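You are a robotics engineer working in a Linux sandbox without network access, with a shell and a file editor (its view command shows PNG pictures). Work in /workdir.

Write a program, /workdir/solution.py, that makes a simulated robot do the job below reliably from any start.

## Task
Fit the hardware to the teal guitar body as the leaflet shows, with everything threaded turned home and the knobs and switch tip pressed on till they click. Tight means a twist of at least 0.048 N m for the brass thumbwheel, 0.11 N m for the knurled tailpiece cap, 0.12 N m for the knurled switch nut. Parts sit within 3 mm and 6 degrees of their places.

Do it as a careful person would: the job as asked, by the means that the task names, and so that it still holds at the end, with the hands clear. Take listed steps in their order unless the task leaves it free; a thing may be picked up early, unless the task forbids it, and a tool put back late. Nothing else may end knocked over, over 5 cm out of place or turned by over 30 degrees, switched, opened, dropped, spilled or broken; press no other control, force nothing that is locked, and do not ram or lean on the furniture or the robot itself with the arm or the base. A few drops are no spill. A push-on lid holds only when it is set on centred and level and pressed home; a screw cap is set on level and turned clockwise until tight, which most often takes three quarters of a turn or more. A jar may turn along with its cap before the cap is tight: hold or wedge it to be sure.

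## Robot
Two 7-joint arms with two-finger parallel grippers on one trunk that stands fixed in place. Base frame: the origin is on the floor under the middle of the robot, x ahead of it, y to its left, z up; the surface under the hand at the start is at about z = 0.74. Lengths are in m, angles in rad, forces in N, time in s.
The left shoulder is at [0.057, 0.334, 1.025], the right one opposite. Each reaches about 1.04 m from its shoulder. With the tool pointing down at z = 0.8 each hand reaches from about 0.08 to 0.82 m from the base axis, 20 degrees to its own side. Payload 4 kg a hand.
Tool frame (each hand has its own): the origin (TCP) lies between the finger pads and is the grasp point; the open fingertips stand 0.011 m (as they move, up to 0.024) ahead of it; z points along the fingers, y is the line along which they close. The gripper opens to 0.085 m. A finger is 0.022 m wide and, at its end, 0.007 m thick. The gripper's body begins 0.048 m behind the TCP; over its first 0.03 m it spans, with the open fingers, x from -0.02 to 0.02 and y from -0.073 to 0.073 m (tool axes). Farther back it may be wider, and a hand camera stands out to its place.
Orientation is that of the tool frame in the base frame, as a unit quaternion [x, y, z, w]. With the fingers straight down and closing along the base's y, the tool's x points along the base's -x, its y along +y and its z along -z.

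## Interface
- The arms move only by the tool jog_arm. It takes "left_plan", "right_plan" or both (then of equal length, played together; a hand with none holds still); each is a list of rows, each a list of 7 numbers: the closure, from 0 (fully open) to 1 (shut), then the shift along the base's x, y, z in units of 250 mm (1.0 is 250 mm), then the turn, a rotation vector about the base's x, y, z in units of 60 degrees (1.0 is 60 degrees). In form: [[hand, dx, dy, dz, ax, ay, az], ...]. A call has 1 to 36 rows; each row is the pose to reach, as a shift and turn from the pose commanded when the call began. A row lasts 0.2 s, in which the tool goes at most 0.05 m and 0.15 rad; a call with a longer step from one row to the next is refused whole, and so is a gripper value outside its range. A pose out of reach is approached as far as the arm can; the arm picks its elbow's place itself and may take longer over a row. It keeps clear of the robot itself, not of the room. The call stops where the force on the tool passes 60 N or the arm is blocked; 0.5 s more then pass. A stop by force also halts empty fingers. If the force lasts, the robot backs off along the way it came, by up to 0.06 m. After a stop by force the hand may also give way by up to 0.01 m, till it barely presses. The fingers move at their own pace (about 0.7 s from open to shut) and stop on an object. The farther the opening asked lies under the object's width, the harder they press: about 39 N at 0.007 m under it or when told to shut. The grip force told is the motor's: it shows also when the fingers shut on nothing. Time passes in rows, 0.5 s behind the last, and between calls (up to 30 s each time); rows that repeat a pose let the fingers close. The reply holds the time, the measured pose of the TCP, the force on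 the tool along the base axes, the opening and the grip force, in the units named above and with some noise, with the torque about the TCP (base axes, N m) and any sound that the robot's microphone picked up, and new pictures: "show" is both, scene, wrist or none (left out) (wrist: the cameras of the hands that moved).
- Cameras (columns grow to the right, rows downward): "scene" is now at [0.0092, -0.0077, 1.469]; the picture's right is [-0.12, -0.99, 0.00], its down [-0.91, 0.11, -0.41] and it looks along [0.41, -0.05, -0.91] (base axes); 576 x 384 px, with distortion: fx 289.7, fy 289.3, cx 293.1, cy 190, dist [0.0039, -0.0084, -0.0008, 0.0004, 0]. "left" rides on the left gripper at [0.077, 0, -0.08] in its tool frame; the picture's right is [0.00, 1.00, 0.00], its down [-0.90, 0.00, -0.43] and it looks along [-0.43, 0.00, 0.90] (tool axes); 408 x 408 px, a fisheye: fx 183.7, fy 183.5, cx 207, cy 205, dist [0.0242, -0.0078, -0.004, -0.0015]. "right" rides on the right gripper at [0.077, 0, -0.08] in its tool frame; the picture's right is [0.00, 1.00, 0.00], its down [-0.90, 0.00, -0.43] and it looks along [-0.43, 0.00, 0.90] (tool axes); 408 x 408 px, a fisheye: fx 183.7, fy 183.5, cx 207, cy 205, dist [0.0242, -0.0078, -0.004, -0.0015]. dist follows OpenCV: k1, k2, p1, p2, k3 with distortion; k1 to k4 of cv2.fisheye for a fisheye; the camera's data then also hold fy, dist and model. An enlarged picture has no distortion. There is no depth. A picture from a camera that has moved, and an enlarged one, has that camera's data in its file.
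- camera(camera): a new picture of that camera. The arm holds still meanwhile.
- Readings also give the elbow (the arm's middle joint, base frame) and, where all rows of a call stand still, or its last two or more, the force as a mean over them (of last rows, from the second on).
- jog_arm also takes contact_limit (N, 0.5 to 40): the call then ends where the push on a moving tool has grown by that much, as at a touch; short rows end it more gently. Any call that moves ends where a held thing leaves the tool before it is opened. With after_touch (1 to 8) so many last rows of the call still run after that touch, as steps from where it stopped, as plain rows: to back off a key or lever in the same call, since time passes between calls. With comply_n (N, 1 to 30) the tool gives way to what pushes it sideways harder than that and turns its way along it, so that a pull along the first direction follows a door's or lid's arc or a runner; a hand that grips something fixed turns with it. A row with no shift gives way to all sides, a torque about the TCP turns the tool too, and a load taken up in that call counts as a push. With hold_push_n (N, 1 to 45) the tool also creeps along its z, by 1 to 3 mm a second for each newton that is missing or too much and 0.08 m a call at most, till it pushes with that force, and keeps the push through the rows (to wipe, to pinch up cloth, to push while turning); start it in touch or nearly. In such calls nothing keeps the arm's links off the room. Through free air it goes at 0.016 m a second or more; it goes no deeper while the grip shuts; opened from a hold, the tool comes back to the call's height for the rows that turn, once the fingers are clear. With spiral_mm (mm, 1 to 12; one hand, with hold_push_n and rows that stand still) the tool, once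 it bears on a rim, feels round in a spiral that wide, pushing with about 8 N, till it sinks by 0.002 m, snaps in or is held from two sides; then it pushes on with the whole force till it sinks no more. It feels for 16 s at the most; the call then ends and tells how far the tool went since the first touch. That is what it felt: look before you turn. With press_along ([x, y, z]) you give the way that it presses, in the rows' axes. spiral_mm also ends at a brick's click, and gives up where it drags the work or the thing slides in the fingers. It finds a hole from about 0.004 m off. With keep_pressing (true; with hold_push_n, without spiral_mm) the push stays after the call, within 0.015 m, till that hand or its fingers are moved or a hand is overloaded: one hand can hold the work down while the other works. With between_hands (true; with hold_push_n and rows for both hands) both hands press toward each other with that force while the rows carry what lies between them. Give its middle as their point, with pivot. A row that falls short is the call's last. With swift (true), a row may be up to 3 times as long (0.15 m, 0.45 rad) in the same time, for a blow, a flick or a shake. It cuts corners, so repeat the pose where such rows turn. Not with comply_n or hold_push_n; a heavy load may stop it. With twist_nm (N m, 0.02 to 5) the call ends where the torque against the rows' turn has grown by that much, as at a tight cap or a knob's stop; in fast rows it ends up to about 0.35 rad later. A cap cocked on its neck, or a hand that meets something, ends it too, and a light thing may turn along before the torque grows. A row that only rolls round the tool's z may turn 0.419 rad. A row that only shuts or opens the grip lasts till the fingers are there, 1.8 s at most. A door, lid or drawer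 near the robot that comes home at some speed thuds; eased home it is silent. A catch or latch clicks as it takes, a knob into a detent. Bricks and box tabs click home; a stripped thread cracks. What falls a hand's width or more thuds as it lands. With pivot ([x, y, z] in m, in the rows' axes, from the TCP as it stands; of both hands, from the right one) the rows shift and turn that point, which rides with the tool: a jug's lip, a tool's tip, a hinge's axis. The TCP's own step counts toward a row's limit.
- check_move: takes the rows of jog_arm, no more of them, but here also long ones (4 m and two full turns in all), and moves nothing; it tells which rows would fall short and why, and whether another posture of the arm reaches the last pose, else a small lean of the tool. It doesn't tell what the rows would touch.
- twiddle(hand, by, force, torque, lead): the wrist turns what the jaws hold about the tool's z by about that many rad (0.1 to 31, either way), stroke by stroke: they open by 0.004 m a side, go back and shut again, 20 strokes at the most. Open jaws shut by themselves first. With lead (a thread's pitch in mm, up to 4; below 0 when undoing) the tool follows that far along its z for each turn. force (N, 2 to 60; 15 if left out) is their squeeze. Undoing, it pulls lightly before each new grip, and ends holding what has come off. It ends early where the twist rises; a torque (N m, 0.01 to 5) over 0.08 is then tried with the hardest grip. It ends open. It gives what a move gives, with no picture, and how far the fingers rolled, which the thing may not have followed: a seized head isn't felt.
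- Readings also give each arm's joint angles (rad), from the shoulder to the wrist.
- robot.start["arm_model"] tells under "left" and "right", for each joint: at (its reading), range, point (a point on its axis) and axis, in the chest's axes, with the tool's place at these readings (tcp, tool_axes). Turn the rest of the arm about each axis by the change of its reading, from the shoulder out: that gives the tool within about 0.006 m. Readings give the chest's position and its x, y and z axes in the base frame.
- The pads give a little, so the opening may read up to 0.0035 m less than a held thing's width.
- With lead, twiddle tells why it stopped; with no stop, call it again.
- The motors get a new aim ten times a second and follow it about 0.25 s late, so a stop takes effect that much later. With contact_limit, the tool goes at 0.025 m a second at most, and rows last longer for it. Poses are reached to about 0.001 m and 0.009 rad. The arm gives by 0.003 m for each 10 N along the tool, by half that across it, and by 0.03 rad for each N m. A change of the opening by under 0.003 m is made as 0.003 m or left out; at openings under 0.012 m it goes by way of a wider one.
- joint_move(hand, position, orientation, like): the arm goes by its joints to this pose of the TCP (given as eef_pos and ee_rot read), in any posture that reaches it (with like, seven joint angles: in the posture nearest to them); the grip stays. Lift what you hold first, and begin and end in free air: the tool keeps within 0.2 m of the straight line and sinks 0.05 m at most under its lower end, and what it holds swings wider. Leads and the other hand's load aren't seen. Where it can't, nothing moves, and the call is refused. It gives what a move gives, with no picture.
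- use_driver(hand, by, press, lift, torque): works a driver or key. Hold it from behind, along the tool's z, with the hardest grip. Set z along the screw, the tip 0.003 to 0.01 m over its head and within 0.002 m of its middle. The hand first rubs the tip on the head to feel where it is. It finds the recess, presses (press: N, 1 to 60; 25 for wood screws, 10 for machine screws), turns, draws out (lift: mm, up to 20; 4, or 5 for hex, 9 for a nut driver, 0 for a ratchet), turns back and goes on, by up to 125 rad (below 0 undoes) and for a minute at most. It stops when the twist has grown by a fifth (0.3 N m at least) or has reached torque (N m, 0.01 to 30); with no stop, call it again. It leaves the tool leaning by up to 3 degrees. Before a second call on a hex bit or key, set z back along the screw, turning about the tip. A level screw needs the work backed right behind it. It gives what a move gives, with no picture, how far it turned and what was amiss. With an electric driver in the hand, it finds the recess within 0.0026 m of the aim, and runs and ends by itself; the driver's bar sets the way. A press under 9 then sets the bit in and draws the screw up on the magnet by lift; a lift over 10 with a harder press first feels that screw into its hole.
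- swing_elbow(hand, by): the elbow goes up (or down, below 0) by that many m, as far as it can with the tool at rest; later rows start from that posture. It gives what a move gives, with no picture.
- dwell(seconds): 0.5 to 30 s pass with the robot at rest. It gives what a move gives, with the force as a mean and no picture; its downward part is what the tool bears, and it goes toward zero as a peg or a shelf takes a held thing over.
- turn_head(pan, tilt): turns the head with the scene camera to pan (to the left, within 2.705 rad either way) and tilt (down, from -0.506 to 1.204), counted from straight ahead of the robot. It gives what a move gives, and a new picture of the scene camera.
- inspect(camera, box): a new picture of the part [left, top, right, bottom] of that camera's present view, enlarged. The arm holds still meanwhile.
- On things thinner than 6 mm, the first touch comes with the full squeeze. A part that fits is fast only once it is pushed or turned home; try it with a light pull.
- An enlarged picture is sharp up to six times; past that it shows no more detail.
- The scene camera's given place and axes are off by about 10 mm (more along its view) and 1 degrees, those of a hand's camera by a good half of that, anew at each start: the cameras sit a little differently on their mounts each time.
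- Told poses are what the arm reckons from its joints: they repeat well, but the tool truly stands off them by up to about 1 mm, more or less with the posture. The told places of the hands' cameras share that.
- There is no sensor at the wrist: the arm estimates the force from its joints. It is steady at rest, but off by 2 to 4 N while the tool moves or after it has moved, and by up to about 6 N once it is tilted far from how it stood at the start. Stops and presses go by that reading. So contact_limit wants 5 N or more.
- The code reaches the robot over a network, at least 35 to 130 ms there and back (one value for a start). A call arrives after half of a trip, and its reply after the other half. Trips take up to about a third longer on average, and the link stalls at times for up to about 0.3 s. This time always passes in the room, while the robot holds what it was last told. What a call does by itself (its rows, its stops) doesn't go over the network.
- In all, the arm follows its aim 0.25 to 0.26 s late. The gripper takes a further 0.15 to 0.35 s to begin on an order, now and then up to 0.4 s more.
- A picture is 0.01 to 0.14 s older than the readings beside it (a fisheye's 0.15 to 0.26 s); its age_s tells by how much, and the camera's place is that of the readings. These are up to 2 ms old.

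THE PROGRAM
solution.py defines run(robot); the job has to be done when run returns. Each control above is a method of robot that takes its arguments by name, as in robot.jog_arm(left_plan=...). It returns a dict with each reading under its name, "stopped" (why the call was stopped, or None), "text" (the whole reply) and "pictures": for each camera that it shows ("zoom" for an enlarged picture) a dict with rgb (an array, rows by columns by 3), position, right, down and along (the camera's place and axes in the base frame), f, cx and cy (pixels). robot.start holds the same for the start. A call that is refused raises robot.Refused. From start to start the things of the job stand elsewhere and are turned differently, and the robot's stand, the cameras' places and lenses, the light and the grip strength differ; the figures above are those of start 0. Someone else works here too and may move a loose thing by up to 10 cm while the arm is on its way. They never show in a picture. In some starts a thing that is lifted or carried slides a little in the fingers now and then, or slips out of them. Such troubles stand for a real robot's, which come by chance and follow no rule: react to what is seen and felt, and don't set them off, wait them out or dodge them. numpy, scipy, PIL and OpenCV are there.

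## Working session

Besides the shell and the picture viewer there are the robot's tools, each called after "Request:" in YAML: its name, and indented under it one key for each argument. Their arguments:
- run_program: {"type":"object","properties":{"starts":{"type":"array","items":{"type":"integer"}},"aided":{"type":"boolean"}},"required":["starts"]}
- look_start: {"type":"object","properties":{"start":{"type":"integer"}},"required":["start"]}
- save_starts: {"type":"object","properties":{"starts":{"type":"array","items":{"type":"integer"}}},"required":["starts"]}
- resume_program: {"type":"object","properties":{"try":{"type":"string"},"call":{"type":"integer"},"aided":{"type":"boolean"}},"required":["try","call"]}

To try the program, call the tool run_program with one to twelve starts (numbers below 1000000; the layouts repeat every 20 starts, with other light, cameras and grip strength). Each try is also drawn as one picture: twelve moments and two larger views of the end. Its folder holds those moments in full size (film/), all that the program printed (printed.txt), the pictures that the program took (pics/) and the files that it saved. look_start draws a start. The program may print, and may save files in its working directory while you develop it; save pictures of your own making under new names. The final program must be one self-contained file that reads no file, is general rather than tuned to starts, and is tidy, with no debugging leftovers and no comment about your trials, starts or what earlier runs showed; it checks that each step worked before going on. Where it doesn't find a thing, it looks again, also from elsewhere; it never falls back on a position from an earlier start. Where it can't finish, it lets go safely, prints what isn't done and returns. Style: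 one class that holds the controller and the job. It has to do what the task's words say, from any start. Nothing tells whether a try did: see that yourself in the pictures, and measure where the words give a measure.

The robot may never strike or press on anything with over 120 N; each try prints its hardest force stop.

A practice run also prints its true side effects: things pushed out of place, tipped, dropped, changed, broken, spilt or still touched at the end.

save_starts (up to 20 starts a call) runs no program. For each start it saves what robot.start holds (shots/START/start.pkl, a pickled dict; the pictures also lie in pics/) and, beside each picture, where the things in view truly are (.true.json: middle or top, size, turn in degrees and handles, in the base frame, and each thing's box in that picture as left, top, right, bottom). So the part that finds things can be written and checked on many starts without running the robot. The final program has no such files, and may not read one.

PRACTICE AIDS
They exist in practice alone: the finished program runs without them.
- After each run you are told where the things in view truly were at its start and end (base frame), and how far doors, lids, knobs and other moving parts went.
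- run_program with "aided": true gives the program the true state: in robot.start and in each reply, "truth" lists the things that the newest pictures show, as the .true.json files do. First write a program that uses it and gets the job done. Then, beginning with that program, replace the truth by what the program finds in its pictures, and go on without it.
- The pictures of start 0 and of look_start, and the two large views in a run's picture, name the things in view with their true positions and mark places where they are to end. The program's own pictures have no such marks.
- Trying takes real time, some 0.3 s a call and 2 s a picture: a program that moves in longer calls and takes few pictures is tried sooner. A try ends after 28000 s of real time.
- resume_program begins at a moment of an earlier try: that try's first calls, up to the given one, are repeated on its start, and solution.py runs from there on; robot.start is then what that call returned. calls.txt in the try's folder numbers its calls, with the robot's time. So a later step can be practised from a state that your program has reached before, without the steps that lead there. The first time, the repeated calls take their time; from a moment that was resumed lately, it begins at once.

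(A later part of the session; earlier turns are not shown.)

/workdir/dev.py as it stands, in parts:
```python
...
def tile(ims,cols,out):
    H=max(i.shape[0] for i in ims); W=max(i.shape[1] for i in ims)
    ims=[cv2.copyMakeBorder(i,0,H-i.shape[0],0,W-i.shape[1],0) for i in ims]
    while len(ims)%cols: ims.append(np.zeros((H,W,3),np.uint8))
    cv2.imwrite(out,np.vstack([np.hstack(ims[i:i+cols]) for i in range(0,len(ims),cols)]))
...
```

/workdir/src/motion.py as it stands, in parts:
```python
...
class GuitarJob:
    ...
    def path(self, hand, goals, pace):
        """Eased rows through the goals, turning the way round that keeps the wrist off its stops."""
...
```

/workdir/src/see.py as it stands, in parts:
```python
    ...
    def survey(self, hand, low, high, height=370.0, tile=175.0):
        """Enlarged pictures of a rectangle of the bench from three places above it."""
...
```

Request:
run_program:
  starts: [3,5,6,7,8,9,10,11,12,13,14,15]

```text
start 3: the program ran to its end; ended at 75 s after 96 calls; force stops 0; side effects: none; picture: runs/010_start3/film.png
truly, at the start (base frame, m): teal guitar body middle [0.504, 0.088, 0.774], turned -90.0 degrees; grey foam pad middle [0.455, -0.208, 0.754], turned 0.0 degrees; silver neck pickup middle [0.515, -0.191, 0.762], turned 166.0 degrees; cream pickup ring middle [0.608, -0.227, 0.752], turned -5.0 degrees; grey foam pad middle [0.422, -0.352, 0.754], turned -70.0 degrees; black bridge pickup middle [0.54, -0.411, 0.754], turned 178.0 degrees; cream pickup ring middle [0.649, -0.367, 0.749], turned 104.0 degrees; saddle bridge middle [0.564, 0.487, 0.754], turned -170.0 degrees; tailpiece bar middle [0.653, 0.422, 0.755], turned 154.0 degrees; round jack plate middle [0.59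, 0.365, 0.761], turned 180.0 degrees; cream switch washer middle [0.385, -0.19, 0.756], turned 180.0 degrees; brass thumbwheel middle [0.48, 0.505, 0.757], turned 180.0 degrees; knurled tailpiece cap middle [0.455, 0.392, 0.755], turned -14.0 degrees; brass thumbwheel middle [0.48, 0.455, 0.757], turned 180.0 degrees; knurled tailpiece cap middle [0.54, 0.375, 0.755], turned 166.0 degrees; black volume knob middle [0.409, 0.538, 0.753], turned 38.0 degrees
truly, at the end (base frame, m): teal guitar body middle [0.504, 0.088, 0.774], turned -90.0 degrees; grey foam pad middle [0.455, -0.208, 0.754], turned 0.0 degrees; silver neck pickup middle [0.515, -0.191, 0.762], turned 166.0 degrees; cream pickup ring middle [0.608, -0.227, 0.752], turned -5.0 degrees; grey foam pad middle [0.422, -0.352, 0.754], turned -70.0 degrees; black bridge pickup middle [0.54, -0.411, 0.754], turned 178.0 degrees; cream pickup ring middle [0.649, -0.367, 0.749], turned 104.0 degrees; saddle bridge middle [0.564, 0.487, 0.754], turned -170.0 degrees; tailpiece bar middle [0.653, 0.422, 0.755], turned 154.0 degrees; round jack plate middle [0.59, 0.365, 0.761], turned 180.0 degrees; cream switch washer middle [0.385, -0.19, 0.756], turned 180.0 degrees; brass thumbwheel middle [0.48, 0.505, 0.757], turned 180.0 degrees; knurled tailpiece cap middle [0.455, 0.392, 0.755], turned -14.0 degrees; brass thumbwheel middle [0.48, 0.455, 0.757], turned 180.0 degrees; knurled tailpiece cap middle [0.54, 0.375, 0.755], turned 166.0 degrees; black volume knob middle [0.409, 0.538, 0.753], turned 38.0 degrees

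start 5: the program ran to its end; ended at 70 s after 96 calls; force stops 0; side effects: none; picture: runs/010_start5/film.png
truly, at the start (base frame, m): teal guitar body middle [0.569, -0.014, 0.774], turned -88.0 degrees; grey foam pad middle [0.503, -0.281, 0.754], turned -109.0 degrees; silver neck pickup middle [0.59, -0.308, 0.762], turned 0.0 degrees; cream pickup ring middle [0.678, -0.305, 0.752], turned 0.0 degrees; grey foam pad middle [0.448, -0.469, 0.752], turned 125.0 degrees; black bridge pickup middle [0.595, -0.493, 0.758], turned -167.0 degrees; cream pickup ring middle [0.678, -0.415, 0.752], turned 0.0 degrees; saddle bridge middle [0.617, 0.434, 0.754], turned -40.0 degrees; tailpiece bar middle [0.711, 0.341, 0.755], turned 5.0 degrees; round jack plate middle [0.712, 0.248, 0.761], turned -77.0 degrees; cream switch washer middle [0.435, -0.29, 0.756], turned -180.0 degrees; brass thumbwheel middle [0.53, 0.405, 0.757], turned 180.0 degrees; knurled tailpiece cap middle [0.577, 0.308, 0.755], turned -8.0 degrees; brass thumbwheel middle [0.53, 0.355, 0.757], turned -180.0 degrees; knurled tailpiece cap middle [0.568, 0.263, 0.755], turned -144.0 degrees; black volume knob middle [0.623, 0.362, 0.756], turned -2.0 degrees
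truly, at the end (base frame, m): teal guitar body middle [0.569, -0.014, 0.774], turned -88.0 degrees; grey foam pad middle [0.503, -0.281, 0.754], turned -109.0 degrees; silver neck pickup middle [0.59, -0.308, 0.762], turned 0.0 degrees; cream pickup ring middle [0.678, -0.305, 0.752], turned 0.0 degrees; grey foam pad middle [0.448, -0.469, 0.752], turned 125.0 degrees; black bridge pickup middle [0.595, -0.493, 0.758], turned -167.0 degrees; cream pickup ring middle [0.678, -0.415, 0.752], turned 0.0 degrees; saddle bridge middle [0.617, 0.434, 0.754], turned -40.0 degrees; tailpiece bar middle [0.711, 0.341, 0.755], turned 5.0 degrees; round jack plate middle [0.712, 0.248, 0.761], turned -77.0 degrees; cream switch washer middle [0.435, -0.29, 0.756], turned -180.0 degrees; brass thumbwheel middle [0.53, 0.405, 0.757], turned 180.0 degrees; knurled tailpiece cap middle [0.577, 0.308, 0.755], turned -8.0 degrees; brass thumbwheel middle [0.53, 0.355, 0.757], turned -180.0 degrees; knurled tailpiece cap middle [0.568, 0.263, 0.755], turned -144.0 degrees; black volume knob middle [0.623, 0.362, 0.756], turned -2.0 degrees

start 6: the program ran to its end; ended at 76 s after 96 calls; force stops 0; side effects: none; picture: runs/010_start6/film.png
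truly, at the start (base frame, m): teal guitar body middle [0.428, 0.041, 0.774], turned -91.0 degrees; grey foam pad middle [0.416, -0.263, 0.754], turned -87.0 degrees; silver neck pickup middle [0.484, -0.259, 0.762], turned 2.0 degrees; cream pickup ring middle [0.626, -0.259, 0.751], turned 74.0 degrees; grey foam pad middle [0.379, -0.412, 0.754], turned 128.0 degrees; black bridge pickup middle [0.486, -0.351, 0.762], turned 120.0 degrees; cream pickup ring middle [0.597, -0.358, 0.752], turned -135.0 degrees; saddle bridge middle [0.505, 0.41, 0.754], turned 0.0 degrees; tailpiece bar middle [0.595, 0.375, 0.755], turned 7.0 degrees; round jack plate middle [0.678, 0.332, 0.753], turned -38.0 degrees; cream switch washer middle [0.328, -0.247, 0.756], turned -178.0 degrees; brass thumbwheel middle [0.43, 0.455, 0.757], turned 180.0 degrees; knurled tailpiece cap middle [0.456, 0.358, 0.755], turned -23.0 degrees; brass thumbwheel middle [0.43, 0.405, 0.757], turned 180.0 degrees; knurled tailpiece cap middle [0.495, 0.305, 0.755], turned 76.0 degrees; black volume knob middle [0.554, 0.46, 0.756], turned 153.0 degrees
truly, at the end (base frame, m): teal guitar body middle [0.428, 0.041, 0.774], turned -91.0 degrees; grey foam pad middle [0.416, -0.263, 0.754], turned -87.0 degrees; silver neck pickup middle [0.484, -0.259, 0.762], turned 2.0 degrees; cream pickup ring middle [0.626, -0.259, 0.751], turned 74.0 degrees; grey foam pad middle [0.379, -0.412, 0.754], turned 128.0 degrees; black bridge pickup middle [0.486, -0.351, 0.762], turned 120.0 degrees; cream pickup ring middle [0.597, -0.358, 0.752], turned -135.0 degrees; saddle bridge middle [0.505, 0.41, 0.754], turned 0.0 degrees; tailpiece bar middle [0.595, 0.375, 0.755], turned 7.0 degrees; round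 jack plate middle [0.678, 0.332, 0.753], turned -38.0 degrees; cream switch washer middle [0.328, -0.247, 0.756], turned -178.0 degrees; brass thumbwheel middle [0.43, 0.455, 0.757], turned 180.0 degrees; knurled tailpiece cap middle [0.456, 0.358, 0.755], turned -23.0 degrees; brass thumbwheel middle [0.43, 0.405, 0.757], turned 180.0 degrees; knurled tailpiece cap middle [0.495, 0.305, 0.755], turned 76.0 degrees; black volume knob middle [0.554, 0.46, 0.756], turned 153.0 degrees

start 7: the program ran to its end; ended at 72 s after 96 calls; force stops 0; side effects: none; picture: runs/010_start7/film.png
truly, at the start (base frame, m): teal guitar body middle [0.565, -0.015, 0.774], turned -90.0 degrees; grey foam pad middle [0.505, -0.308, 0.754], turned 0.0 degrees; silver neck pickup middle [0.59, -0.308, 0.762], turned 0.0 degrees; cream pickup ring middle [0.721, -0.29, 0.752], turned -55.0 degrees; grey foam pad middle [0.505, -0.462, 0.754], turned -159.0 degrees; black bridge pickup middle [0.602, -0.51, 0.754], turned -17.0 degrees; cream pickup ring middle [0.678, -0.415, 0.752], turned 0.0 degrees; saddle bridge middle [0.63, 0.426, 0.754], turned 11.0 degrees; tailpiece bar middle [0.753, 0.361, 0.749], turned 156.0 degrees; round jack plate middle [0.75, 0.237, 0.752], turned 144.0 degrees; cream switch washer middle [0.435, -0.29, 0.756], turned 180.0 degrees; brass thumbwheel middle [0.53, 0.405, 0.757], turned 180.0 degrees; knurled tailpiece cap middle [0.487, 0.289, 0.755], turned -126.0 degrees; brass thumbwheel middle [0.53, 0.355, 0.757], turned 180.0 degrees; black volume knob middle [0.439, 0.357, 0.756], turned -25.0 degrees; black volume knob middle [0.45, 0.304, 0.756], turned 180.0 degrees
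truly, at the end (base frame, m): teal guitar body middle [0.565, -0.015, 0.774], turned -90.0 degrees; grey foam pad middle [0.505, -0.308, 0.754], turned 0.0 degrees; silver neck pickup middle [0.59, -0.308, 0.762], turned 0.0 degrees; cream pickup ring middle [0.721, -0.29, 0.752], turned -55.0 degrees; grey foam pad middle [0.505, -0.462, 0.754], turned -159.0 degrees; black bridge pickup middle [0.602, -0.51, 0.754], turned -17.0 degrees; cream pickup ring middle [0.678, -0.415, 0.752], turned 0.0 degrees; saddle bridge middle [0.63, 0.426, 0.754], turned 11.0 degrees; tailpiece bar middle [0.753, 0.361, 0.749], turned 156.0 degrees; round jack plate middle [0.75, 0.237, 0.752], turned 144.0 degrees; cream switch washer middle [0.435, -0.29, 0.756], turned 180.0 degrees; brass thumbwheel middle [0.53, 0.405, 0.757], turned 180.0 degrees; knurled tailpiece cap middle [0.487, 0.289, 0.755], turned -126.0 degrees; brass thumbwheel middle [0.53, 0.355, 0.757], turned 180.0 degrees; knurled tailpiece cap middle [0.602, 0.213, 0.748], turned -175.0 degrees; black volume knob middle [0.439, 0.357, 0.756], turned -25.0 degrees

start 8: the program ran to its end; ended at 76 s after 96 calls; force stops 0; side effects: none; picture: runs/010_start8/film.png
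truly, at the start (base frame, m): teal guitar body middle [0.575, -0.013, 0.774], turned -92.0 degrees; grey foam pad middle [0.506, -0.292, 0.754], turned -103.0 degrees; silver neck pickup middle [0.59, -0.308, 0.762], turned 0.0 degrees; cream pickup ring middle [0.688, -0.301, 0.752], turned -143.0 degrees; grey foam pad middle [0.474, -0.437, 0.754], turned -173.0 degrees; black bridge pickup middle [0.547, -0.51, 0.754], turned -19.0 degrees; cream pickup ring middle [0.7, -0.436, 0.752], turned -45.0 degrees; saddle bridge middle [0.605, 0.36, 0.754], turned 0.0 degrees; tailpiece bar middle [0.74, 0.419, 0.75], turned 174.0 degrees; round jack plate middle [0.624, 0.278, 0.761], turned 5.0 degrees; cream switch washer middle [0.435, -0.29, 0.756], turned 180.0 degrees; brass thumbwheel middle [0.53, 0.405, 0.757], turned 180.0 degrees; knurled tailpiece cap middle [0.506, 0.289, 0.755], turned 44.0 degrees; brass thumbwheel middle [0.53, 0.355, 0.757], turned 180.0 degrees; knurled tailpiece cap middle [0.579, 0.282, 0.755], turned -154.0 degrees; black volume knob middle [0.485, 0.439, 0.753], turned -19.0 degrees
truly, at the end (base frame, m): teal guitar body middle [0.575, -0.013, 0.774], turned -92.0 degrees; grey foam pad middle [0.506, -0.292, 0.754], turned -103.0 degrees; silver neck pickup middle [0.59, -0.308, 0.762], turned 0.0 degrees; cream pickup ring middle [0.688, -0.301, 0.752], turned -143.0 degrees; grey foam pad middle [0.474, -0.437, 0.754], turned -173.0 degrees; black bridge pickup middle [0.547, -0.51, 0.754], turned -19.0 degrees; cream pickup ring middle [0.7, -0.436, 0.752], turned -45.0 degrees; saddle bridge middle [0.605, 0.36, 0.754], turned 0.0 degrees; tailpiece bar middle [0.74, 0.419, 0.75], turned 174.0 degrees; round jack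 plate middle [0.624, 0.278, 0.761], turned 5.0 degrees; cream switch washer middle [0.435, -0.29, 0.756], turned 180.0 degrees; brass thumbwheel middle [0.53, 0.405, 0.757], turned 180.0 degrees; knurled tailpiece cap middle [0.506, 0.289, 0.755], turned 44.0 degrees; brass thumbwheel middle [0.53, 0.355, 0.757], turned 180.0 degrees; knurled tailpiece cap middle [0.579, 0.282, 0.755], turned -154.0 degrees; black volume knob middle [0.485, 0.439, 0.753], turned -19.0 degrees

start 9: the program ran to its end; ended at 75 s after 96 calls; force stops 0; side effects: none; picture: runs/010_start9/film.png
truly, at the start (base frame, m): teal guitar body middle [0.509, 0.129, 0.774], turned -89.0 degrees; grey foam pad middle [0.456, -0.147, 0.754], turned -67.0 degrees; silver neck pickup middle [0.54, -0.158, 0.762], turned 0.0 degrees; cream pickup ring middle [0.628, -0.155, 0.752], turned 0.0 degrees; grey foam pad middle [0.461, -0.323, 0.751], turned -65.0 degrees; black bridge pickup middle [0.55, -0.295, 0.762], turned 148.0 degrees; cream pickup ring middle [0.653, -0.294, 0.752], turned 36.0 degrees; saddle bridge middle [0.555, 0.51, 0.754], turned 0.0 degrees; tailpiece bar middle [0.663, 0.533, 0.755], turned 146.0 degrees; round jack plate middle [0.738, 0.437, 0.753], turned -177.0 degrees; cream switch washer middle [0.385, -0.14, 0.756], turned 180.0 degrees; brass thumbwheel middle [0.48, 0.555, 0.757], turned 180.0 degrees; knurled tailpiece cap middle [0.536, 0.444, 0.755], turned -105.0 degrees; brass thumbwheel middle [0.48, 0.505, 0.757], turned -180.0 degrees; knurled tailpiece cap middle [0.38, 0.369, 0.748], turned 172.0 degrees; black volume knob middle [0.588, 0.53, 0.756], turned 177.0 degrees
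truly, at the end (base frame, m): teal guitar body middle [0.509, 0.129, 0.774], turned -89.0 degrees; grey foam pad middle [0.456, -0.147, 0.754], turned -67.0 degrees; silver neck pickup middle [0.54, -0.158, 0.762], turned 0.0 degrees; cream pickup ring middle [0.628, -0.155, 0.752], turned 0.0 degrees; grey foam pad middle [0.461, -0.323, 0.751], turned -65.0 degrees; black bridge pickup middle [0.55, -0.295, 0.762], turned 148.0 degrees; cream pickup ring middle [0.653, -0.294, 0.752], turned 36.0 degrees; saddle bridge middle [0.555, 0.51, 0.754], turned 0.0 degrees; tailpiece bar middle [0.663, 0.533, 0.755], turned 146.0 degrees; round jack plate middle [0.738, 0.437, 0.753], turned -177.0 degrees; cream switch washer middle [0.385, -0.14, 0.756], turned 180.0 degrees; brass thumbwheel middle [0.48, 0.555, 0.757], turned 180.0 degrees; knurled tailpiece cap middle [0.536, 0.444, 0.755], turned -105.0 degrees; brass thumbwheel middle [0.48, 0.505, 0.757], turned -180.0 degrees; knurled tailpiece cap middle [0.38, 0.369, 0.748], turned 172.0 degrees; black volume knob middle [0.588, 0.53, 0.756], turned 177.0 degrees

start 10: the program ran to its end; ended at 69 s after 96 calls; force stops 0; side effects: none; picture: runs/010_start10/film.png
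truly, at the start (base frame, m): teal guitar body middle [0.459, 0.083, 0.774], turned -87.0 degrees; grey foam pad middle [0.405, -0.208, 0.754], turned 0.0 degrees; silver neck pickup middle [0.49, -0.208, 0.762], turned 0.0 degrees; cream pickup ring middle [0.578, -0.205, 0.752], turned 0.0 degrees; grey foam pad middle [0.326, -0.311, 0.754], turned -75.0 degrees; black bridge pickup middle [0.488, -0.37, 0.761], turned 27.0 degrees; cream pickup ring middle [0.588, -0.361, 0.751], turned 81.0 degrees; saddle bridge middle [0.531, 0.453, 0.754], turned 3.0 degrees; tailpiece bar middle [0.621, 0.399, 0.755], turned -49.0 degrees; round jack plate middle [0.54, 0.365, 0.761], turned -180.0 degrees; cream switch washer middle [0.335, -0.19, 0.756], turned -180.0 degrees; brass thumbwheel middle [0.43, 0.505, 0.757], turned -180.0 degrees; knurled tailpiece cap middle [0.477, 0.417, 0.755], turned -17.0 degrees; brass thumbwheel middle [0.43, 0.455, 0.757], turned 180.0 degrees; knurled tailpiece cap middle [0.479, 0.337, 0.755], turned -90.0 degrees; black volume knob middle [0.331, 0.456, 0.756], turned -110.0 degrees
truly, at the end (base frame, m): teal guitar body middle [0.459, 0.083, 0.774], turned -87.0 degrees; grey foam pad middle [0.405, -0.208, 0.754], turned 0.0 degrees; silver neck pickup middle [0.49, -0.208, 0.762], turned 0.0 degrees; cream pickup ring middle [0.578, -0.205, 0.752], turned 0.0 degrees; grey foam pad middle [0.326, -0.311, 0.754], turned -75.0 degrees; black bridge pickup middle [0.488, -0.37, 0.761], turned 27.0 degrees; cream pickup ring middle [0.588, -0.361, 0.751], turned 81.0 degrees; saddle bridge middle [0.531, 0.453, 0.754], turned 3.0 degrees; tailpiece bar middle [0.621, 0.399, 0.755], turned -49.0 degrees; round jack plate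 middle [0.54, 0.365, 0.761], turned -180.0 degrees; cream switch washer middle [0.335, -0.19, 0.756], turned -180.0 degrees; brass thumbwheel middle [0.43, 0.505, 0.757], turned -180.0 degrees; knurled tailpiece cap middle [0.477, 0.417, 0.755], turned -17.0 degrees; brass thumbwheel middle [0.43, 0.455, 0.757], turned 180.0 degrees; knurled tailpiece cap middle [0.479, 0.337, 0.755], turned -90.0 degrees; black volume knob middle [0.331, 0.456, 0.756], turned -110.0 degrees

start 11: the program ran to its end; ended at 71 s after 96 calls; force stops 0; side effects: none; picture: runs/010_start11/film.png
truly, at the start (base frame, m): teal guitar body middle [0.597, 0.083, 0.774], turned -93.0 degrees; grey foam pad middle [0.555, -0.208, 0.754], turned 0.0 degrees; silver neck pickup middle [0.619, -0.208, 0.762], turned -28.0 degrees; cream pickup ring middle [0.728, -0.205, 0.752], turned 0.0 degrees; grey foam pad middle [0.555, -0.312, 0.754], turned 0.0 degrees; black bridge pickup middle [0.613, -0.371, 0.76], turned 165.0 degrees; cream pickup ring middle [0.771, -0.32, 0.752], turned 75.0 degrees; saddle bridge middle [0.65, 0.447, 0.754], turned -90.0 degrees; tailpiece bar middle [0.741, 0.539, 0.754], turned 149.0 degrees; round jack plate middle [0.727, 0.348, 0.761], turned 128.0 degrees; cream switch washer middle [0.485, -0.19, 0.756], turned 180.0 degrees; brass thumbwheel middle [0.58, 0.505, 0.757], turned 180.0 degrees; knurled tailpiece cap middle [0.623, 0.352, 0.755], turned -155.0 degrees; brass thumbwheel middle [0.58, 0.455, 0.757], turned 180.0 degrees; knurled tailpiece cap middle [0.533, 0.423, 0.755], turned -87.0 degrees; black volume knob middle [0.624, 0.52, 0.756], turned -41.0 degrees
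truly, at the end (base frame, m): teal guitar body middle [0.597, 0.083, 0.774], turned -93.0 degrees; grey foam pad middle [0.555, -0.208, 0.754], turned 0.0 degrees; silver neck pickup middle [0.619, -0.208, 0.762], turned -28.0 degrees; cream pickup ring middle [0.728, -0.205, 0.752], turned 0.0 degrees; grey foam pad middle [0.555, -0.312, 0.754], turned 0.0 degrees; black bridge pickup middle [0.613, -0.371, 0.76], turned 165.0 degrees; cream pickup ring middle [0.771, -0.32, 0.752], turned 75.0 degrees; saddle bridge middle [0.65, 0.447, 0.754], turned -90.0 degrees; tailpiece bar middle [0.741, 0.539, 0.754], turned 149.0 degrees; round jack plate middle [0.727, 0.348, 0.761], turned 128.0 degrees; cream switch washer middle [0.485, -0.19, 0.756], turned 180.0 degrees; brass thumbwheel middle [0.58, 0.505, 0.757], turned 180.0 degrees; knurled tailpiece cap middle [0.623, 0.352, 0.755], turned -155.0 degrees; brass thumbwheel middle [0.58, 0.455, 0.757], turned 180.0 degrees; knurled tailpiece cap middle [0.533, 0.423, 0.755], turned -87.0 degrees; black volume knob middle [0.624, 0.52, 0.756], turned -41.0 degrees

start 12: the program ran to its end; ended at 70 s after 96 calls; force stops 0; side effects: none; picture: runs/010_start12/film.png
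truly, at the start (base frame, m): teal guitar body middle [0.583, 0.037, 0.774], turned -92.0 degrees; grey foam pad middle [0.545, -0.267, 0.754], turned 23.0 degrees; silver neck pickup middle [0.64, -0.258, 0.762], turned 0.0 degrees; cream pickup ring middle [0.79, -0.271, 0.75], turned -73.0 degrees; grey foam pad middle [0.521, -0.356, 0.754], turned 72.0 degrees; black bridge pickup middle [0.603, -0.456, 0.754], turned -68.0 degrees; cream pickup ring middle [0.779, -0.373, 0.751], turned 142.0 degrees; saddle bridge middle [0.655, 0.41, 0.754], turned 0.0 degrees; tailpiece bar middle [0.735, 0.455, 0.755], turned 153.0 degrees; round jack plate middle [0.846, 0.329, 0.753], turned -176.0 degrees; cream switch washer middle [0.485, -0.24, 0.756], turned 180.0 degrees; brass thumbwheel middle [0.58, 0.455, 0.757], turned 180.0 degrees; knurled tailpiece cap middle [0.606, 0.355, 0.755], turned -112.0 degrees; brass thumbwheel middle [0.58, 0.405, 0.757], turned 180.0 degrees; knurled tailpiece cap middle [0.615, 0.288, 0.755], turned 66.0 degrees; black volume knob middle [0.5, 0.458, 0.756], turned 180.0 degrees
truly, at the end (base frame, m): teal guitar body middle [0.583, 0.037, 0.774], turned -92.0 degrees; grey foam pad middle [0.545, -0.267, 0.754], turned 23.0 degrees; silver neck pickup middle [0.64, -0.258, 0.762], turned 0.0 degrees; cream pickup ring middle [0.79, -0.271, 0.75], turned -73.0 degrees; grey foam pad middle [0.521, -0.356, 0.754], turned 72.0 degrees; black bridge pickup middle [0.603, -0.456, 0.754], turned -68.0 degrees; cream pickup ring middle [0.779, -0.373, 0.751], turned 142.0 degrees; saddle bridge middle [0.655, 0.41, 0.754], turned 0.0 degrees; tailpiece bar middle [0.735, 0.455, 0.755], turned 153.0 degrees; round jack plate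 middle [0.846, 0.329, 0.753], turned -176.0 degrees; cream switch washer middle [0.485, -0.24, 0.756], turned 180.0 degrees; brass thumbwheel middle [0.58, 0.455, 0.757], turned 180.0 degrees; knurled tailpiece cap middle [0.606, 0.355, 0.755], turned -112.0 degrees; brass thumbwheel middle [0.58, 0.405, 0.757], turned 180.0 degrees; knurled tailpiece cap middle [0.615, 0.288, 0.755], turned 66.0 degrees; black volume knob middle [0.5, 0.458, 0.756], turned 180.0 degrees

start 13: the program ran to its end; ended at 74 s after 96 calls; force stops 0; side effects: none; picture: runs/010_start13/film.png
truly, at the start (base frame, m): teal guitar body middle [0.57, 0.077, 0.774], turned -89.0 degrees; grey foam pad middle [0.505, -0.208, 0.754], turned 0.0 degrees; silver neck pickup middle [0.59, -0.208, 0.762], turned 0.0 degrees; cream pickup ring middle [0.739, -0.244, 0.75], turned -17.0 degrees; grey foam pad middle [0.496, -0.324, 0.754], turned 144.0 degrees; black bridge pickup middle [0.533, -0.41, 0.754], turned -120.0 degrees; cream pickup ring middle [0.731, -0.351, 0.75], turned -119.0 degrees; saddle bridge middle [0.622, 0.529, 0.754], turned -32.0 degrees; tailpiece bar middle [0.675, 0.46, 0.755], turned 0.0 degrees; round jack plate middle [0.667, 0.358, 0.761], turned -37.0 degrees; cream switch washer middle [0.435, -0.19, 0.756], turned 180.0 degrees; brass thumbwheel middle [0.53, 0.505, 0.757], turned -180.0 degrees; knurled tailpiece cap middle [0.588, 0.335, 0.755], turned 16.0 degrees; brass thumbwheel middle [0.53, 0.455, 0.757], turned 180.0 degrees; knurled tailpiece cap middle [0.498, 0.362, 0.755], turned 47.0 degrees; black volume knob middle [0.572, 0.451, 0.756], turned -178.0 degrees
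truly, at the end (base frame, m): teal guitar body middle [0.57, 0.077, 0.774], turned -89.0 degrees; grey foam pad middle [0.505, -0.208, 0.754], turned 0.0 degrees; silver neck pickup middle [0.59, -0.208, 0.762], turned 0.0 degrees; cream pickup ring middle [0.739, -0.244, 0.75], turned -17.0 degrees; grey foam pad middle [0.496, -0.324, 0.754], turned 144.0 degrees; black bridge pickup middle [0.533, -0.41, 0.754], turned -120.0 degrees; cream pickup ring middle [0.731, -0.351, 0.75], turned -119.0 degrees; saddle bridge middle [0.622, 0.529, 0.754], turned -32.0 degrees; tailpiece bar middle [0.675, 0.46, 0.755], turned 0.0 degrees; round jack plate middle [0.667, 0.358, 0.761], turned -37.0 degrees; cream switch washer middle [0.435, -0.19, 0.756], turned 180.0 degrees; brass thumbwheel middle [0.53, 0.505, 0.757], turned -180.0 degrees; knurled tailpiece cap middle [0.588, 0.335, 0.755], turned 16.0 degrees; brass thumbwheel middle [0.53, 0.455, 0.757], turned 180.0 degrees; knurled tailpiece cap middle [0.498, 0.362, 0.755], turned 47.0 degrees; black volume knob middle [0.572, 0.451, 0.756], turned -178.0 degrees

start 14: the program ran to its end; ended at 70 s after 96 calls; force stops 0; side effects: none; picture: runs/010_start14/film.png
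truly, at the start (base frame, m): teal guitar body middle [0.461, -0.008, 0.774], turned -90.0 degrees; grey foam pad middle [0.422, -0.288, 0.754], turned 142.0 degrees; silver neck pickup middle [0.49, -0.308, 0.762], turned 0.0 degrees; cream pickup ring middle [0.57, -0.295, 0.752], turned 33.0 degrees; grey foam pad middle [0.607, -0.469, 0.752], turned 169.0 degrees; black bridge pickup middle [0.448, -0.507, 0.754], turned -43.0 degrees; cream pickup ring middle [0.627, -0.39, 0.751], turned -91.0 degrees; saddle bridge middle [0.461, 0.409, 0.754], turned 178.0 degrees; tailpiece bar middle [0.629, 0.331, 0.754], turned -113.0 degrees; round jack plate middle [0.656, 0.25, 0.753], turned -41.0 degrees; cream switch washer middle [0.335, -0.29, 0.756], turned 180.0 degrees; brass thumbwheel middle [0.43, 0.405, 0.757], turned 180.0 degrees; knurled tailpiece cap middle [0.369, 0.277, 0.755], turned 79.0 degrees; brass thumbwheel middle [0.43, 0.355, 0.757], turned 180.0 degrees; knurled tailpiece cap middle [0.4, 0.252, 0.755], turned 5.0 degrees; black volume knob middle [0.526, 0.417, 0.756], turned 63.0 degrees
truly, at the end (base frame, m): teal guitar body middle [0.461, -0.008, 0.774], turned -90.0 degrees; grey foam pad middle [0.422, -0.288, 0.754], turned 142.0 degrees; silver neck pickup middle [0.49, -0.308, 0.762], turned 0.0 degrees; cream pickup ring middle [0.57, -0.295, 0.752], turned 33.0 degrees; grey foam pad middle [0.607, -0.469, 0.752], turned 169.0 degrees; black bridge pickup middle [0.448, -0.507, 0.754], turned -43.0 degrees; cream pickup ring middle [0.627, -0.39, 0.751], turned -91.0 degrees; saddle bridge middle [0.461, 0.409, 0.754], turned 178.0 degrees; tailpiece bar middle [0.629, 0.331, 0.754], turned -113.0 degrees; round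 jack plate middle [0.656, 0.25, 0.753], turned -41.0 degrees; cream switch washer middle [0.335, -0.29, 0.756], turned 180.0 degrees; brass thumbwheel middle [0.43, 0.405, 0.757], turned 180.0 degrees; knurled tailpiece cap middle [0.369, 0.277, 0.755], turned 79.0 degrees; brass thumbwheel middle [0.43, 0.355, 0.757], turned 180.0 degrees; knurled tailpiece cap middle [0.4, 0.252, 0.755], turned 5.0 degrees; black volume knob middle [0.526, 0.417, 0.756], turned 63.0 degrees

start 15: the program ran to its end; ended at 80 s after 96 calls; force stops 0; side effects: none; picture: runs/010_start15/film.png
truly, at the start (base frame, m): teal guitar body middle [0.451, 0.091, 0.774], turned -91.0 degrees; grey foam pad middle [0.437, -0.164, 0.754], turned 88.0 degrees; silver neck pickup middle [0.478, -0.221, 0.762], turned 82.0 degrees; cream pickup ring middle [0.578, -0.205, 0.752], turned 0.0 degrees; grey foam pad middle [0.405, -0.312, 0.754], turned 0.0 degrees; black bridge pickup middle [0.491, -0.289, 0.762], turned -105.0 degrees; cream pickup ring middle [0.605, -0.326, 0.752], turned 45.0 degrees; saddle bridge middle [0.53, 0.434, 0.754], turned -164.0 degrees; tailpiece bar middle [0.61, 0.515, 0.755], turned 149.0 degrees; round jack plate middle [0.677, 0.386, 0.753], turned -178.0 degrees; cream switch washer middle [0.335, -0.19, 0.756], turned 180.0 degrees; brass thumbwheel middle [0.43, 0.505, 0.757], turned 180.0 degrees; knurled tailpiece cap middle [0.385, 0.391, 0.755], turned -85.0 degrees; brass thumbwheel middle [0.43, 0.455, 0.757], turned 180.0 degrees; knurled tailpiece cap middle [0.512, 0.356, 0.755], turned -71.0 degrees; black volume knob middle [0.479, 0.537, 0.754], turned 20.0 degrees
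truly, at the end (base frame, m): teal guitar body middle [0.451, 0.091, 0.774], turned -91.0 degrees; grey foam pad middle [0.437, -0.164, 0.754], turned 88.0 degrees; silver neck pickup middle [0.478, -0.221, 0.762], turned 82.0 degrees; cream pickup ring middle [0.578, -0.205, 0.752], turned 0.0 degrees; grey foam pad middle [0.405, -0.312, 0.754], turned 0.0 degrees; black bridge pickup middle [0.491, -0.289, 0.762], turned -105.0 degrees; cream pickup ring middle [0.605, -0.326, 0.752], turned 45.0 degrees; saddle bridge middle [0.53, 0.434, 0.754], turned -164.0 degrees; tailpiece bar middle [0.61, 0.515, 0.755], turned 149.0 degrees; round jack plate middle [0.677, 0.386, 0.753], turned -178.0 degrees; cream switch washer middle [0.335, -0.19, 0.756], turned 180.0 degrees; brass thumbwheel middle [0.43, 0.505, 0.757], turned 180.0 degrees; knurled tailpiece cap middle [0.385, 0.391, 0.755], turned -85.0 degrees; brass thumbwheel middle [0.43, 0.455, 0.757], turned 180.0 degrees; knurled tailpiece cap middle [0.512, 0.356, 0.755], turned -71.0 degrees; black volume knob middle [0.479, 0.537, 0.754], turned 20.0 degrees
```

Request:
run_program:
  starts: [16,17,18,19]

```text
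start 16: the program ran to its end; ended at 68 s after 96 calls; force stops 0; side effects: none; picture: runs/011_start16/film.png
truly, at the start (base frame, m): teal guitar body middle [0.565, 0.135, 0.774], turned -90.0 degrees; grey foam pad middle [0.519, -0.147, 0.754], turned 47.0 degrees; silver neck pickup middle [0.59, -0.158, 0.762], turned 0.0 degrees; cream pickup ring middle [0.678, -0.155, 0.752], turned 0.0 degrees; grey foam pad middle [0.426, -0.276, 0.754], turned -85.0 degrees; black bridge pickup middle [0.58, -0.297, 0.762], turned -2.0 degrees; cream pickup ring middle [0.712, -0.275, 0.752], turned -91.0 degrees; saddle bridge middle [0.628, 0.491, 0.754], turned 175.0 degrees; tailpiece bar middle [0.714, 0.529, 0.755], turned 88.0 degrees; round jack plate middle [0.64, 0.415, 0.761], turned -180.0 degrees; cream switch washer middle [0.435, -0.14, 0.756], turned 180.0 degrees; brass thumbwheel middle [0.53, 0.555, 0.757], turned -180.0 degrees; knurled tailpiece cap middle [0.552, 0.372, 0.748], turned -4.0 degrees; brass thumbwheel middle [0.53, 0.505, 0.757], turned 180.0 degrees; knurled tailpiece cap middle [0.497, 0.439, 0.755], turned -58.0 degrees; black volume knob middle [0.47, 0.575, 0.756], turned 100.0 degrees
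truly, at the end (base frame, m): teal guitar body middle [0.565, 0.135, 0.774], turned -90.0 degrees; grey foam pad middle [0.519, -0.147, 0.754], turned 47.0 degrees; silver neck pickup middle [0.59, -0.158, 0.762], turned 0.0 degrees; cream pickup ring middle [0.678, -0.155, 0.752], turned 0.0 degrees; grey foam pad middle [0.426, -0.276, 0.754], turned -85.0 degrees; black bridge pickup middle [0.58, -0.297, 0.762], turned -2.0 degrees; cream pickup ring middle [0.712, -0.275, 0.752], turned -91.0 degrees; saddle bridge middle [0.628, 0.491, 0.754], turned 175.0 degrees; tailpiece bar middle [0.714, 0.529, 0.755], turned 88.0 degrees; round jack plate middle [0.64, 0.415, 0.761], turned -180.0 degrees; cream switch washer middle [0.435, -0.14, 0.756], turned 180.0 degrees; brass thumbwheel middle [0.53, 0.555, 0.757], turned -180.0 degrees; brass thumbwheel middle [0.53, 0.505, 0.757], turned 180.0 degrees; knurled tailpiece cap middle [0.497, 0.439, 0.755], turned -58.0 degrees; black volume knob middle [0.47, 0.575, 0.756], turned 100.0 degrees; black volume knob middle [0.491, 0.513, 0.756], turned 151.0 degrees

start 17: the program ran to its end; ended at 71 s after 96 calls; force stops 0; side effects: none; picture: runs/011_start17/film.png
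truly, at the start (base frame, m): teal guitar body middle [0.515, 0.035, 0.774], turned -90.0 degrees; grey foam pad middle [0.455, -0.258, 0.754], turned 0.0 degrees; silver neck pickup middle [0.54, -0.258, 0.762], turned 0.0 degrees; cream pickup ring middle [0.628, -0.255, 0.752], turned 0.0 degrees; grey foam pad middle [0.402, -0.391, 0.754], turned -20.0 degrees; black bridge pickup middle [0.49, -0.459, 0.754], turned -92.0 degrees; cream pickup ring middle [0.654, -0.411, 0.751], turned 61.0 degrees; saddle bridge middle [0.536, 0.399, 0.754], turned 24.0 degrees; tailpiece bar middle [0.662, 0.408, 0.755], turned -87.0 degrees; round jack plate middle [0.598, 0.291, 0.761], turned 129.0 degrees; cream switch washer middle [0.385, -0.24, 0.756], turned 180.0 degrees; brass thumbwheel middle [0.48, 0.455, 0.757], turned 180.0 degrees; knurled tailpiece cap middle [0.476, 0.308, 0.755], turned 44.0 degrees; brass thumbwheel middle [0.48, 0.405, 0.757], turned 180.0 degrees; knurled tailpiece cap middle [0.551, 0.321, 0.755], turned -95.0 degrees; black volume knob middle [0.534, 0.468, 0.756], turned -7.0 degrees
truly, at the end (base frame, m): teal guitar body middle [0.515, 0.035, 0.774], turned -90.0 degrees; grey foam pad middle [0.455, -0.258, 0.754], turned 0.0 degrees; silver neck pickup middle [0.54, -0.258, 0.762], turned 0.0 degrees; cream pickup ring middle [0.628, -0.255, 0.752], turned 0.0 degrees; grey foam pad middle [0.402, -0.391, 0.754], turned -20.0 degrees; black bridge pickup middle [0.49, -0.459, 0.754], turned -92.0 degrees; cream pickup ring middle [0.654, -0.411, 0.751], turned 61.0 degrees; saddle bridge middle [0.536, 0.399, 0.754], turned 24.0 degrees; tailpiece bar middle [0.662, 0.408, 0.755], turned -87.0 degrees; round jack plate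 middle [0.598, 0.291, 0.761], turned 129.0 degrees; cream switch washer middle [0.385, -0.24, 0.756], turned 180.0 degrees; brass thumbwheel middle [0.48, 0.455, 0.757], turned 180.0 degrees; knurled tailpiece cap middle [0.476, 0.308, 0.755], turned 44.0 degrees; brass thumbwheel middle [0.48, 0.405, 0.757], turned 180.0 degrees; knurled tailpiece cap middle [0.551, 0.321, 0.755], turned -95.0 degrees; black volume knob middle [0.534, 0.468, 0.756], turned -7.0 degrees

start 18: the program ran to its end; ended at 70 s after 96 calls; force stops 0; side effects: none; picture: runs/011_start18/film.png
truly, at the start (base frame, m): teal guitar body middle [0.441, -0.014, 0.774], turned -88.0 degrees; grey foam pad middle [0.413, -0.324, 0.754], turned 122.0 degrees; silver neck pickup middle [0.49, -0.308, 0.762], turned 0.0 degrees; cream pickup ring middle [0.578, -0.305, 0.752], turned 0.0 degrees; grey foam pad middle [0.392, -0.443, 0.754], turned -64.0 degrees; black bridge pickup middle [0.502, -0.43, 0.762], turned 8.0 degrees; cream pickup ring middle [0.605, -0.468, 0.75], turned 149.0 degrees; saddle bridge middle [0.505, 0.36, 0.754], turned 0.0 degrees; tailpiece bar middle [0.643, 0.402, 0.75], turned -2.0 degrees; round jack plate middle [0.713, 0.26, 0.753], turned 54.0 degrees; cream switch washer middle [0.335, -0.29, 0.756], turned 180.0 degrees; brass thumbwheel middle [0.43, 0.405, 0.757], turned 180.0 degrees; knurled tailpiece cap middle [0.464, 0.311, 0.755], turned -151.0 degrees; brass thumbwheel middle [0.43, 0.355, 0.757], turned 180.0 degrees; knurled tailpiece cap middle [0.383, 0.274, 0.755], turned 80.0 degrees; black volume knob middle [0.367, 0.364, 0.756], turned -85.0 degrees
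truly, at the end (base frame, m): teal guitar body middle [0.441, -0.014, 0.774], turned -88.0 degrees; grey foam pad middle [0.413, -0.324, 0.754], turned 122.0 degrees; silver neck pickup middle [0.49, -0.308, 0.762], turned 0.0 degrees; cream pickup ring middle [0.578, -0.305, 0.752], turned 0.0 degrees; grey foam pad middle [0.392, -0.443, 0.754], turned -64.0 degrees; black bridge pickup middle [0.502, -0.43, 0.762], turned 8.0 degrees; cream pickup ring middle [0.605, -0.468, 0.75], turned 149.0 degrees; saddle bridge middle [0.505, 0.36, 0.754], turned 0.0 degrees; tailpiece bar middle [0.643, 0.402, 0.75], turned -2.0 degrees; round jack plate middle [0.713, 0.26, 0.753], turned 54.0 degrees; cream switch washer middle [0.335, -0.29, 0.756], turned 180.0 degrees; brass thumbwheel middle [0.43, 0.405, 0.757], turned 180.0 degrees; knurled tailpiece cap middle [0.464, 0.311, 0.755], turned -151.0 degrees; brass thumbwheel middle [0.43, 0.355, 0.757], turned 180.0 degrees; knurled tailpiece cap middle [0.383, 0.274, 0.755], turned 80.0 degrees; black volume knob middle [0.367, 0.364, 0.756], turned -85.0 degrees

start 19: the program ran to its end; ended at 73 s after 96 calls; force stops 0; side effects: none; picture: runs/011_start19/film.png
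truly, at the start (base frame, m): teal guitar body middle [0.452, 0.035, 0.774], turned -91.0 degrees; grey foam pad middle [0.438, -0.273, 0.754], turned -174.0 degrees; silver neck pickup middle [0.49, -0.258, 0.762], turned 0.0 degrees; cream pickup ring middle [0.604, -0.269, 0.752], turned 75.0 degrees; grey foam pad middle [0.382, -0.344, 0.754], turned 177.0 degrees; black bridge pickup middle [0.496, -0.394, 0.762], turned -147.0 degrees; cream pickup ring middle [0.597, -0.395, 0.752], turned 29.0 degrees; saddle bridge middle [0.515, 0.419, 0.754], turned 128.0 degrees; tailpiece bar middle [0.575, 0.41, 0.755], turned 0.0 degrees; round jack plate middle [0.674, 0.318, 0.753], turned 72.0 degrees; cream switch washer middle [0.335, -0.24, 0.756], turned 180.0 degrees; brass thumbwheel middle [0.43, 0.455, 0.757], turned 180.0 degrees; knurled tailpiece cap middle [0.51, 0.293, 0.755], turned 42.0 degrees; brass thumbwheel middle [0.43, 0.405, 0.757], turned 180.0 degrees; knurled tailpiece cap middle [0.396, 0.371, 0.755], turned 87.0 degrees; black volume knob middle [0.322, 0.433, 0.756], turned 164.0 degrees
truly, at the end (base frame, m): teal guitar body middle [0.452, 0.035, 0.774], turned -91.0 degrees; grey foam pad middle [0.438, -0.273, 0.754], turned -174.0 degrees; silver neck pickup middle [0.49, -0.258, 0.762], turned 0.0 degrees; cream pickup ring middle [0.604, -0.269, 0.752], turned 75.0 degrees; grey foam pad middle [0.382, -0.344, 0.754], turned 177.0 degrees; black bridge pickup middle [0.496, -0.394, 0.762], turned -147.0 degrees; cream pickup ring middle [0.597, -0.395, 0.752], turned 29.0 degrees; saddle bridge middle [0.515, 0.419, 0.754], turned 128.0 degrees; tailpiece bar middle [0.575, 0.41, 0.755], turned 0.0 degrees; round jack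 plate middle [0.674, 0.318, 0.753], turned 72.0 degrees; cream switch washer middle [0.335, -0.24, 0.756], turned 180.0 degrees; brass thumbwheel middle [0.43, 0.455, 0.757], turned 180.0 degrees; knurled tailpiece cap middle [0.51, 0.293, 0.755], turned 42.0 degrees; brass thumbwheel middle [0.43, 0.405, 0.757], turned 180.0 degrees; knurled tailpiece cap middle [0.396, 0.371, 0.755], turned 87.0 degrees; black volume knob middle [0.322, 0.433, 0.756], turned 164.0 degrees
```

```bash
cd /workdir; grep -h "real\|calibrated" runs/010_start*/log.txt | cut -c1-175 | head -50; cat > /tmp/show2.py <<'EOF'
import sys,pickle,cv2,numpy as np,glob
sys.path.insert(0,'/workdir')
from dev import *
ims=[]
for s in (3,5,6,7,8,9,10,11):
    d=pickle.load(open(glob.glob(f'runs/01?_start{s}/survey.pkl')[0],'rb'))
    ims+=[v['rgb'][:,:,::-1] for v in d['views']['wide'][1:]]
tile(ims,4,'/tmp/o.png')
EOF
python3 /tmp/show2.py
```

```text
[24s] calibrated left [ 0.55  2.58 -0.21 -0.38 -2.66  0.18] [458.29  83.79 782.44   0.     0.     0.06] 0.89 0.82 [array([ 0.03,  0.03, -0.02]), array([ 0.  , -0.06, -0.05]), 
[51s] calibrated right [ 7.21 -0.44  1.87  0.12 -1.48  0.3 ] [459.17  83.49 782.8    0.     0.     0.06] 0.89 0.84 [array([ 0.02, -0.16, -0.01]), array([-0.02,  0.03,  0.06]),
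[69s] real 109.71
[25s] calibrated left [-2.76  2.84 -1.86 -0.66  0.46 -4.06] [596.9   83.63 782.54   0.     0.    -0.06] 0.93 0.84 [array([-0.02,  0.06,  0.07]), array([ 0.14, -0.09, -0.06]), 
[54s] calibrated right [ -1.51  -3.01 -14.61   1.     1.51  -1.23] [597.42  83.13 782.98   0.     0.    -0.05] 0.93 0.88 [array([-0.05, -0.07,  0.09]), array([-0.06, -0.02, -0
[70s] real 93.08
[25s] calibrated left [ -1.72  -0.59 -13.53  -1.51  -2.59  -1.69] [582.72  37.03 782.21  -0.     0.    -0.03] 0.93 0.86 [array([-0.09, -0.06, -0.04]), array([ 0.03,  0.13, -0.
[53s] calibrated right [ 1.11  2.17  3.47  1.86  0.41 -1.44] [583.82  38.1  782.8   -0.     0.    -0.03] 0.93 0.87 [array([ 0.07,  0.06, -0.05]), array([-0.  , -0.07, -0.03]),
[70s] real 93.09
[26s] calibrated left [ 2.17  5.11 -4.15 -0.14 -0.78 -0.6 ] [569.75  77.79 782.88   0.    -0.     0.02] 0.90 0.82 [array([0.12, 0.16, 0.04]), array([-0.07, -0.13,  0.07]), arr
[55s] calibrated right [ 6.96  0.69  0.53  1.94 -0.59  0.57] [570.57  77.48 783.82   0.     0.     0.01] 0.92 0.86 [array([ 0.01, -0.08,  0.  ]), array([-0.02, -0.  , -0.03]),
[74s] real 111.38
[25s] calibrated left [-0.27 -0.07 -6.91 -2.16 -0.71  0.69] [460.52  -7.96 782.95   0.     0.     0.01] 0.91 0.83 [array([-0.  ,  0.01, -0.06]), array([-0.01, -0.04,  0.01]), 
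[51s] calibrated right [-0.78  0.62 -4.82  0.64 -0.54  1.34] [460.91  -7.87 783.04   0.     0.     0.  ] 0.92 0.86 [array([ 0.04,  0.02, -0.04]), array([-0.05, -0.15,  0.01]),
[70s] real 112.15
[26s] calibrated left [-5.31  0.29  4.83  1.91 -0.77  1.71] [450.26  92.31 782.76   0.    -0.    -0.02] 0.88 0.80 [array([ 0.06,  0.16, -0.01]), array([-0.05, -0.11,  0.03]), 
[58s] calibrated right [ 4.43  0.95  7.18 -0.27  0.92 -2.04] [451.47  90.92 782.8    0.     0.    -0.03] 0.90 0.86 [array([ 0.03, -0.1 , -0.01]), array([-0.01, -0.01, -0.03]),
[79s] real 111.77
[25s] calibrated left [ 3.77 -0.09 -0.97 -1.28 -0.72  0.98] [504.86  89.42 782.62  -0.    -0.     0.  ] 0.91 0.83 [array([-0.02, -0.03, -0.04]), array([-0.01,  0.03,  0.04]), 
[54s] calibrated right [-0.26 -2.51 -3.85  0.92  1.38 -2.55] [503.36  88.95 782.28  -0.    -0.     0.  ] 0.93 0.85 [array([ 0.06,  0.09, -0.07]), array([ 0.06, -0.05,  0.01]),
[75s] real 89.16
[25s] calibrated left [0.28 2.95 5.31 1.31 0.37 2.48] [569.34 -14.08 782.63   0.    -0.     0.04] 0.92 0.85 [array([ 0.01,  0.04, -0.  ]), array([0.02, 0.  , 0.04]), array([-0
[52s] calibrated right [ 0.9  11.71 -6.9   0.49 -0.29  0.27] [569.89 -13.2  782.52   0.     0.     0.04] 0.88 0.85 [array([ 0.07, -0.02, -0.04]), array([-0.03, -0.04,  0.08]),
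[70s] real 104.36
[26s] calibrated left [-3.12  3.52  1.54  0.39  1.47  0.05] [428.47  41.74 782.73  -0.    -0.    -0.01] 0.90 0.81 [array([-0.03,  0.08, -0.06]), array([-0.06,  0.01,  0.03]), 
[55s] calibrated right [-4.66 -5.17 -3.23  0.74  0.26 -0.37] [428.69  41.57 783.15  -0.    -0.    -0.01] 0.89 0.85 [array([ 0.05,  0.01, -0.02]), array([ 0.04, -0.03,  0.04]),
[75s] real 95.15
[25s] calibrated left [ 0.03 -2.01 -7.31  1.17 -0.87  1.47] [566.29 -14.74 782.81  -0.    -0.    -0.  ] 0.93 0.86 [array([-0.04,  0.03, -0.02]), array([-0.05,  0.02,  0.04]), 
[52s] calibrated right [ 2.68  1.86 -2.36  1.09  1.82 -0.75] [565.72 -13.71 782.93   0.    -0.    -0.  ] 0.91 0.84 [array([ 0.02, -0.04,  0.  ]), array([-0.04, -0.08,  0.04]),
[72s] real 110.29
[25s] calibrated left [ 1.64  0.18  2.27  0.59 -1.45  0.93] [575.14 -14.59 783.13  -0.    -0.    -0.03] 0.91 0.82 [array([-0.2 ,  0.  , -0.05]), array([ 0.15,  0.09, -0.03]), 
[57s] calibrated right [ 2.73  2.9  -4.05 -0.25  0.78 -1.01] [575.28 -12.33 782.7    0.     0.    -0.03] 0.92 0.86 [array([ 0.03,  0.06, -0.03]), array([-0.05, -0.13, -0.01]),
[76s] real 109.73
[26s] calibrated left [-3.35 -5.52 -1.35 -1.04  0.21 -0.23] [508.89 129.97 782.09   0.     0.     0.03] 0.93 0.85 [array([ 0.02, -0.  , -0.06]), array([ 0.  , -0.04,  0.  ]), 
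[55s] calibrated right [ 5.77 -4.5  -1.8   2.08  1.72 -1.11] [509.01 129.2  783.06   0.     0.     0.03] 0.92 0.87 [array([ 0.04,  0.01, -0.02]), array([-0.05, -0.1 , -0.  ]),
[74s] real 111.42
```

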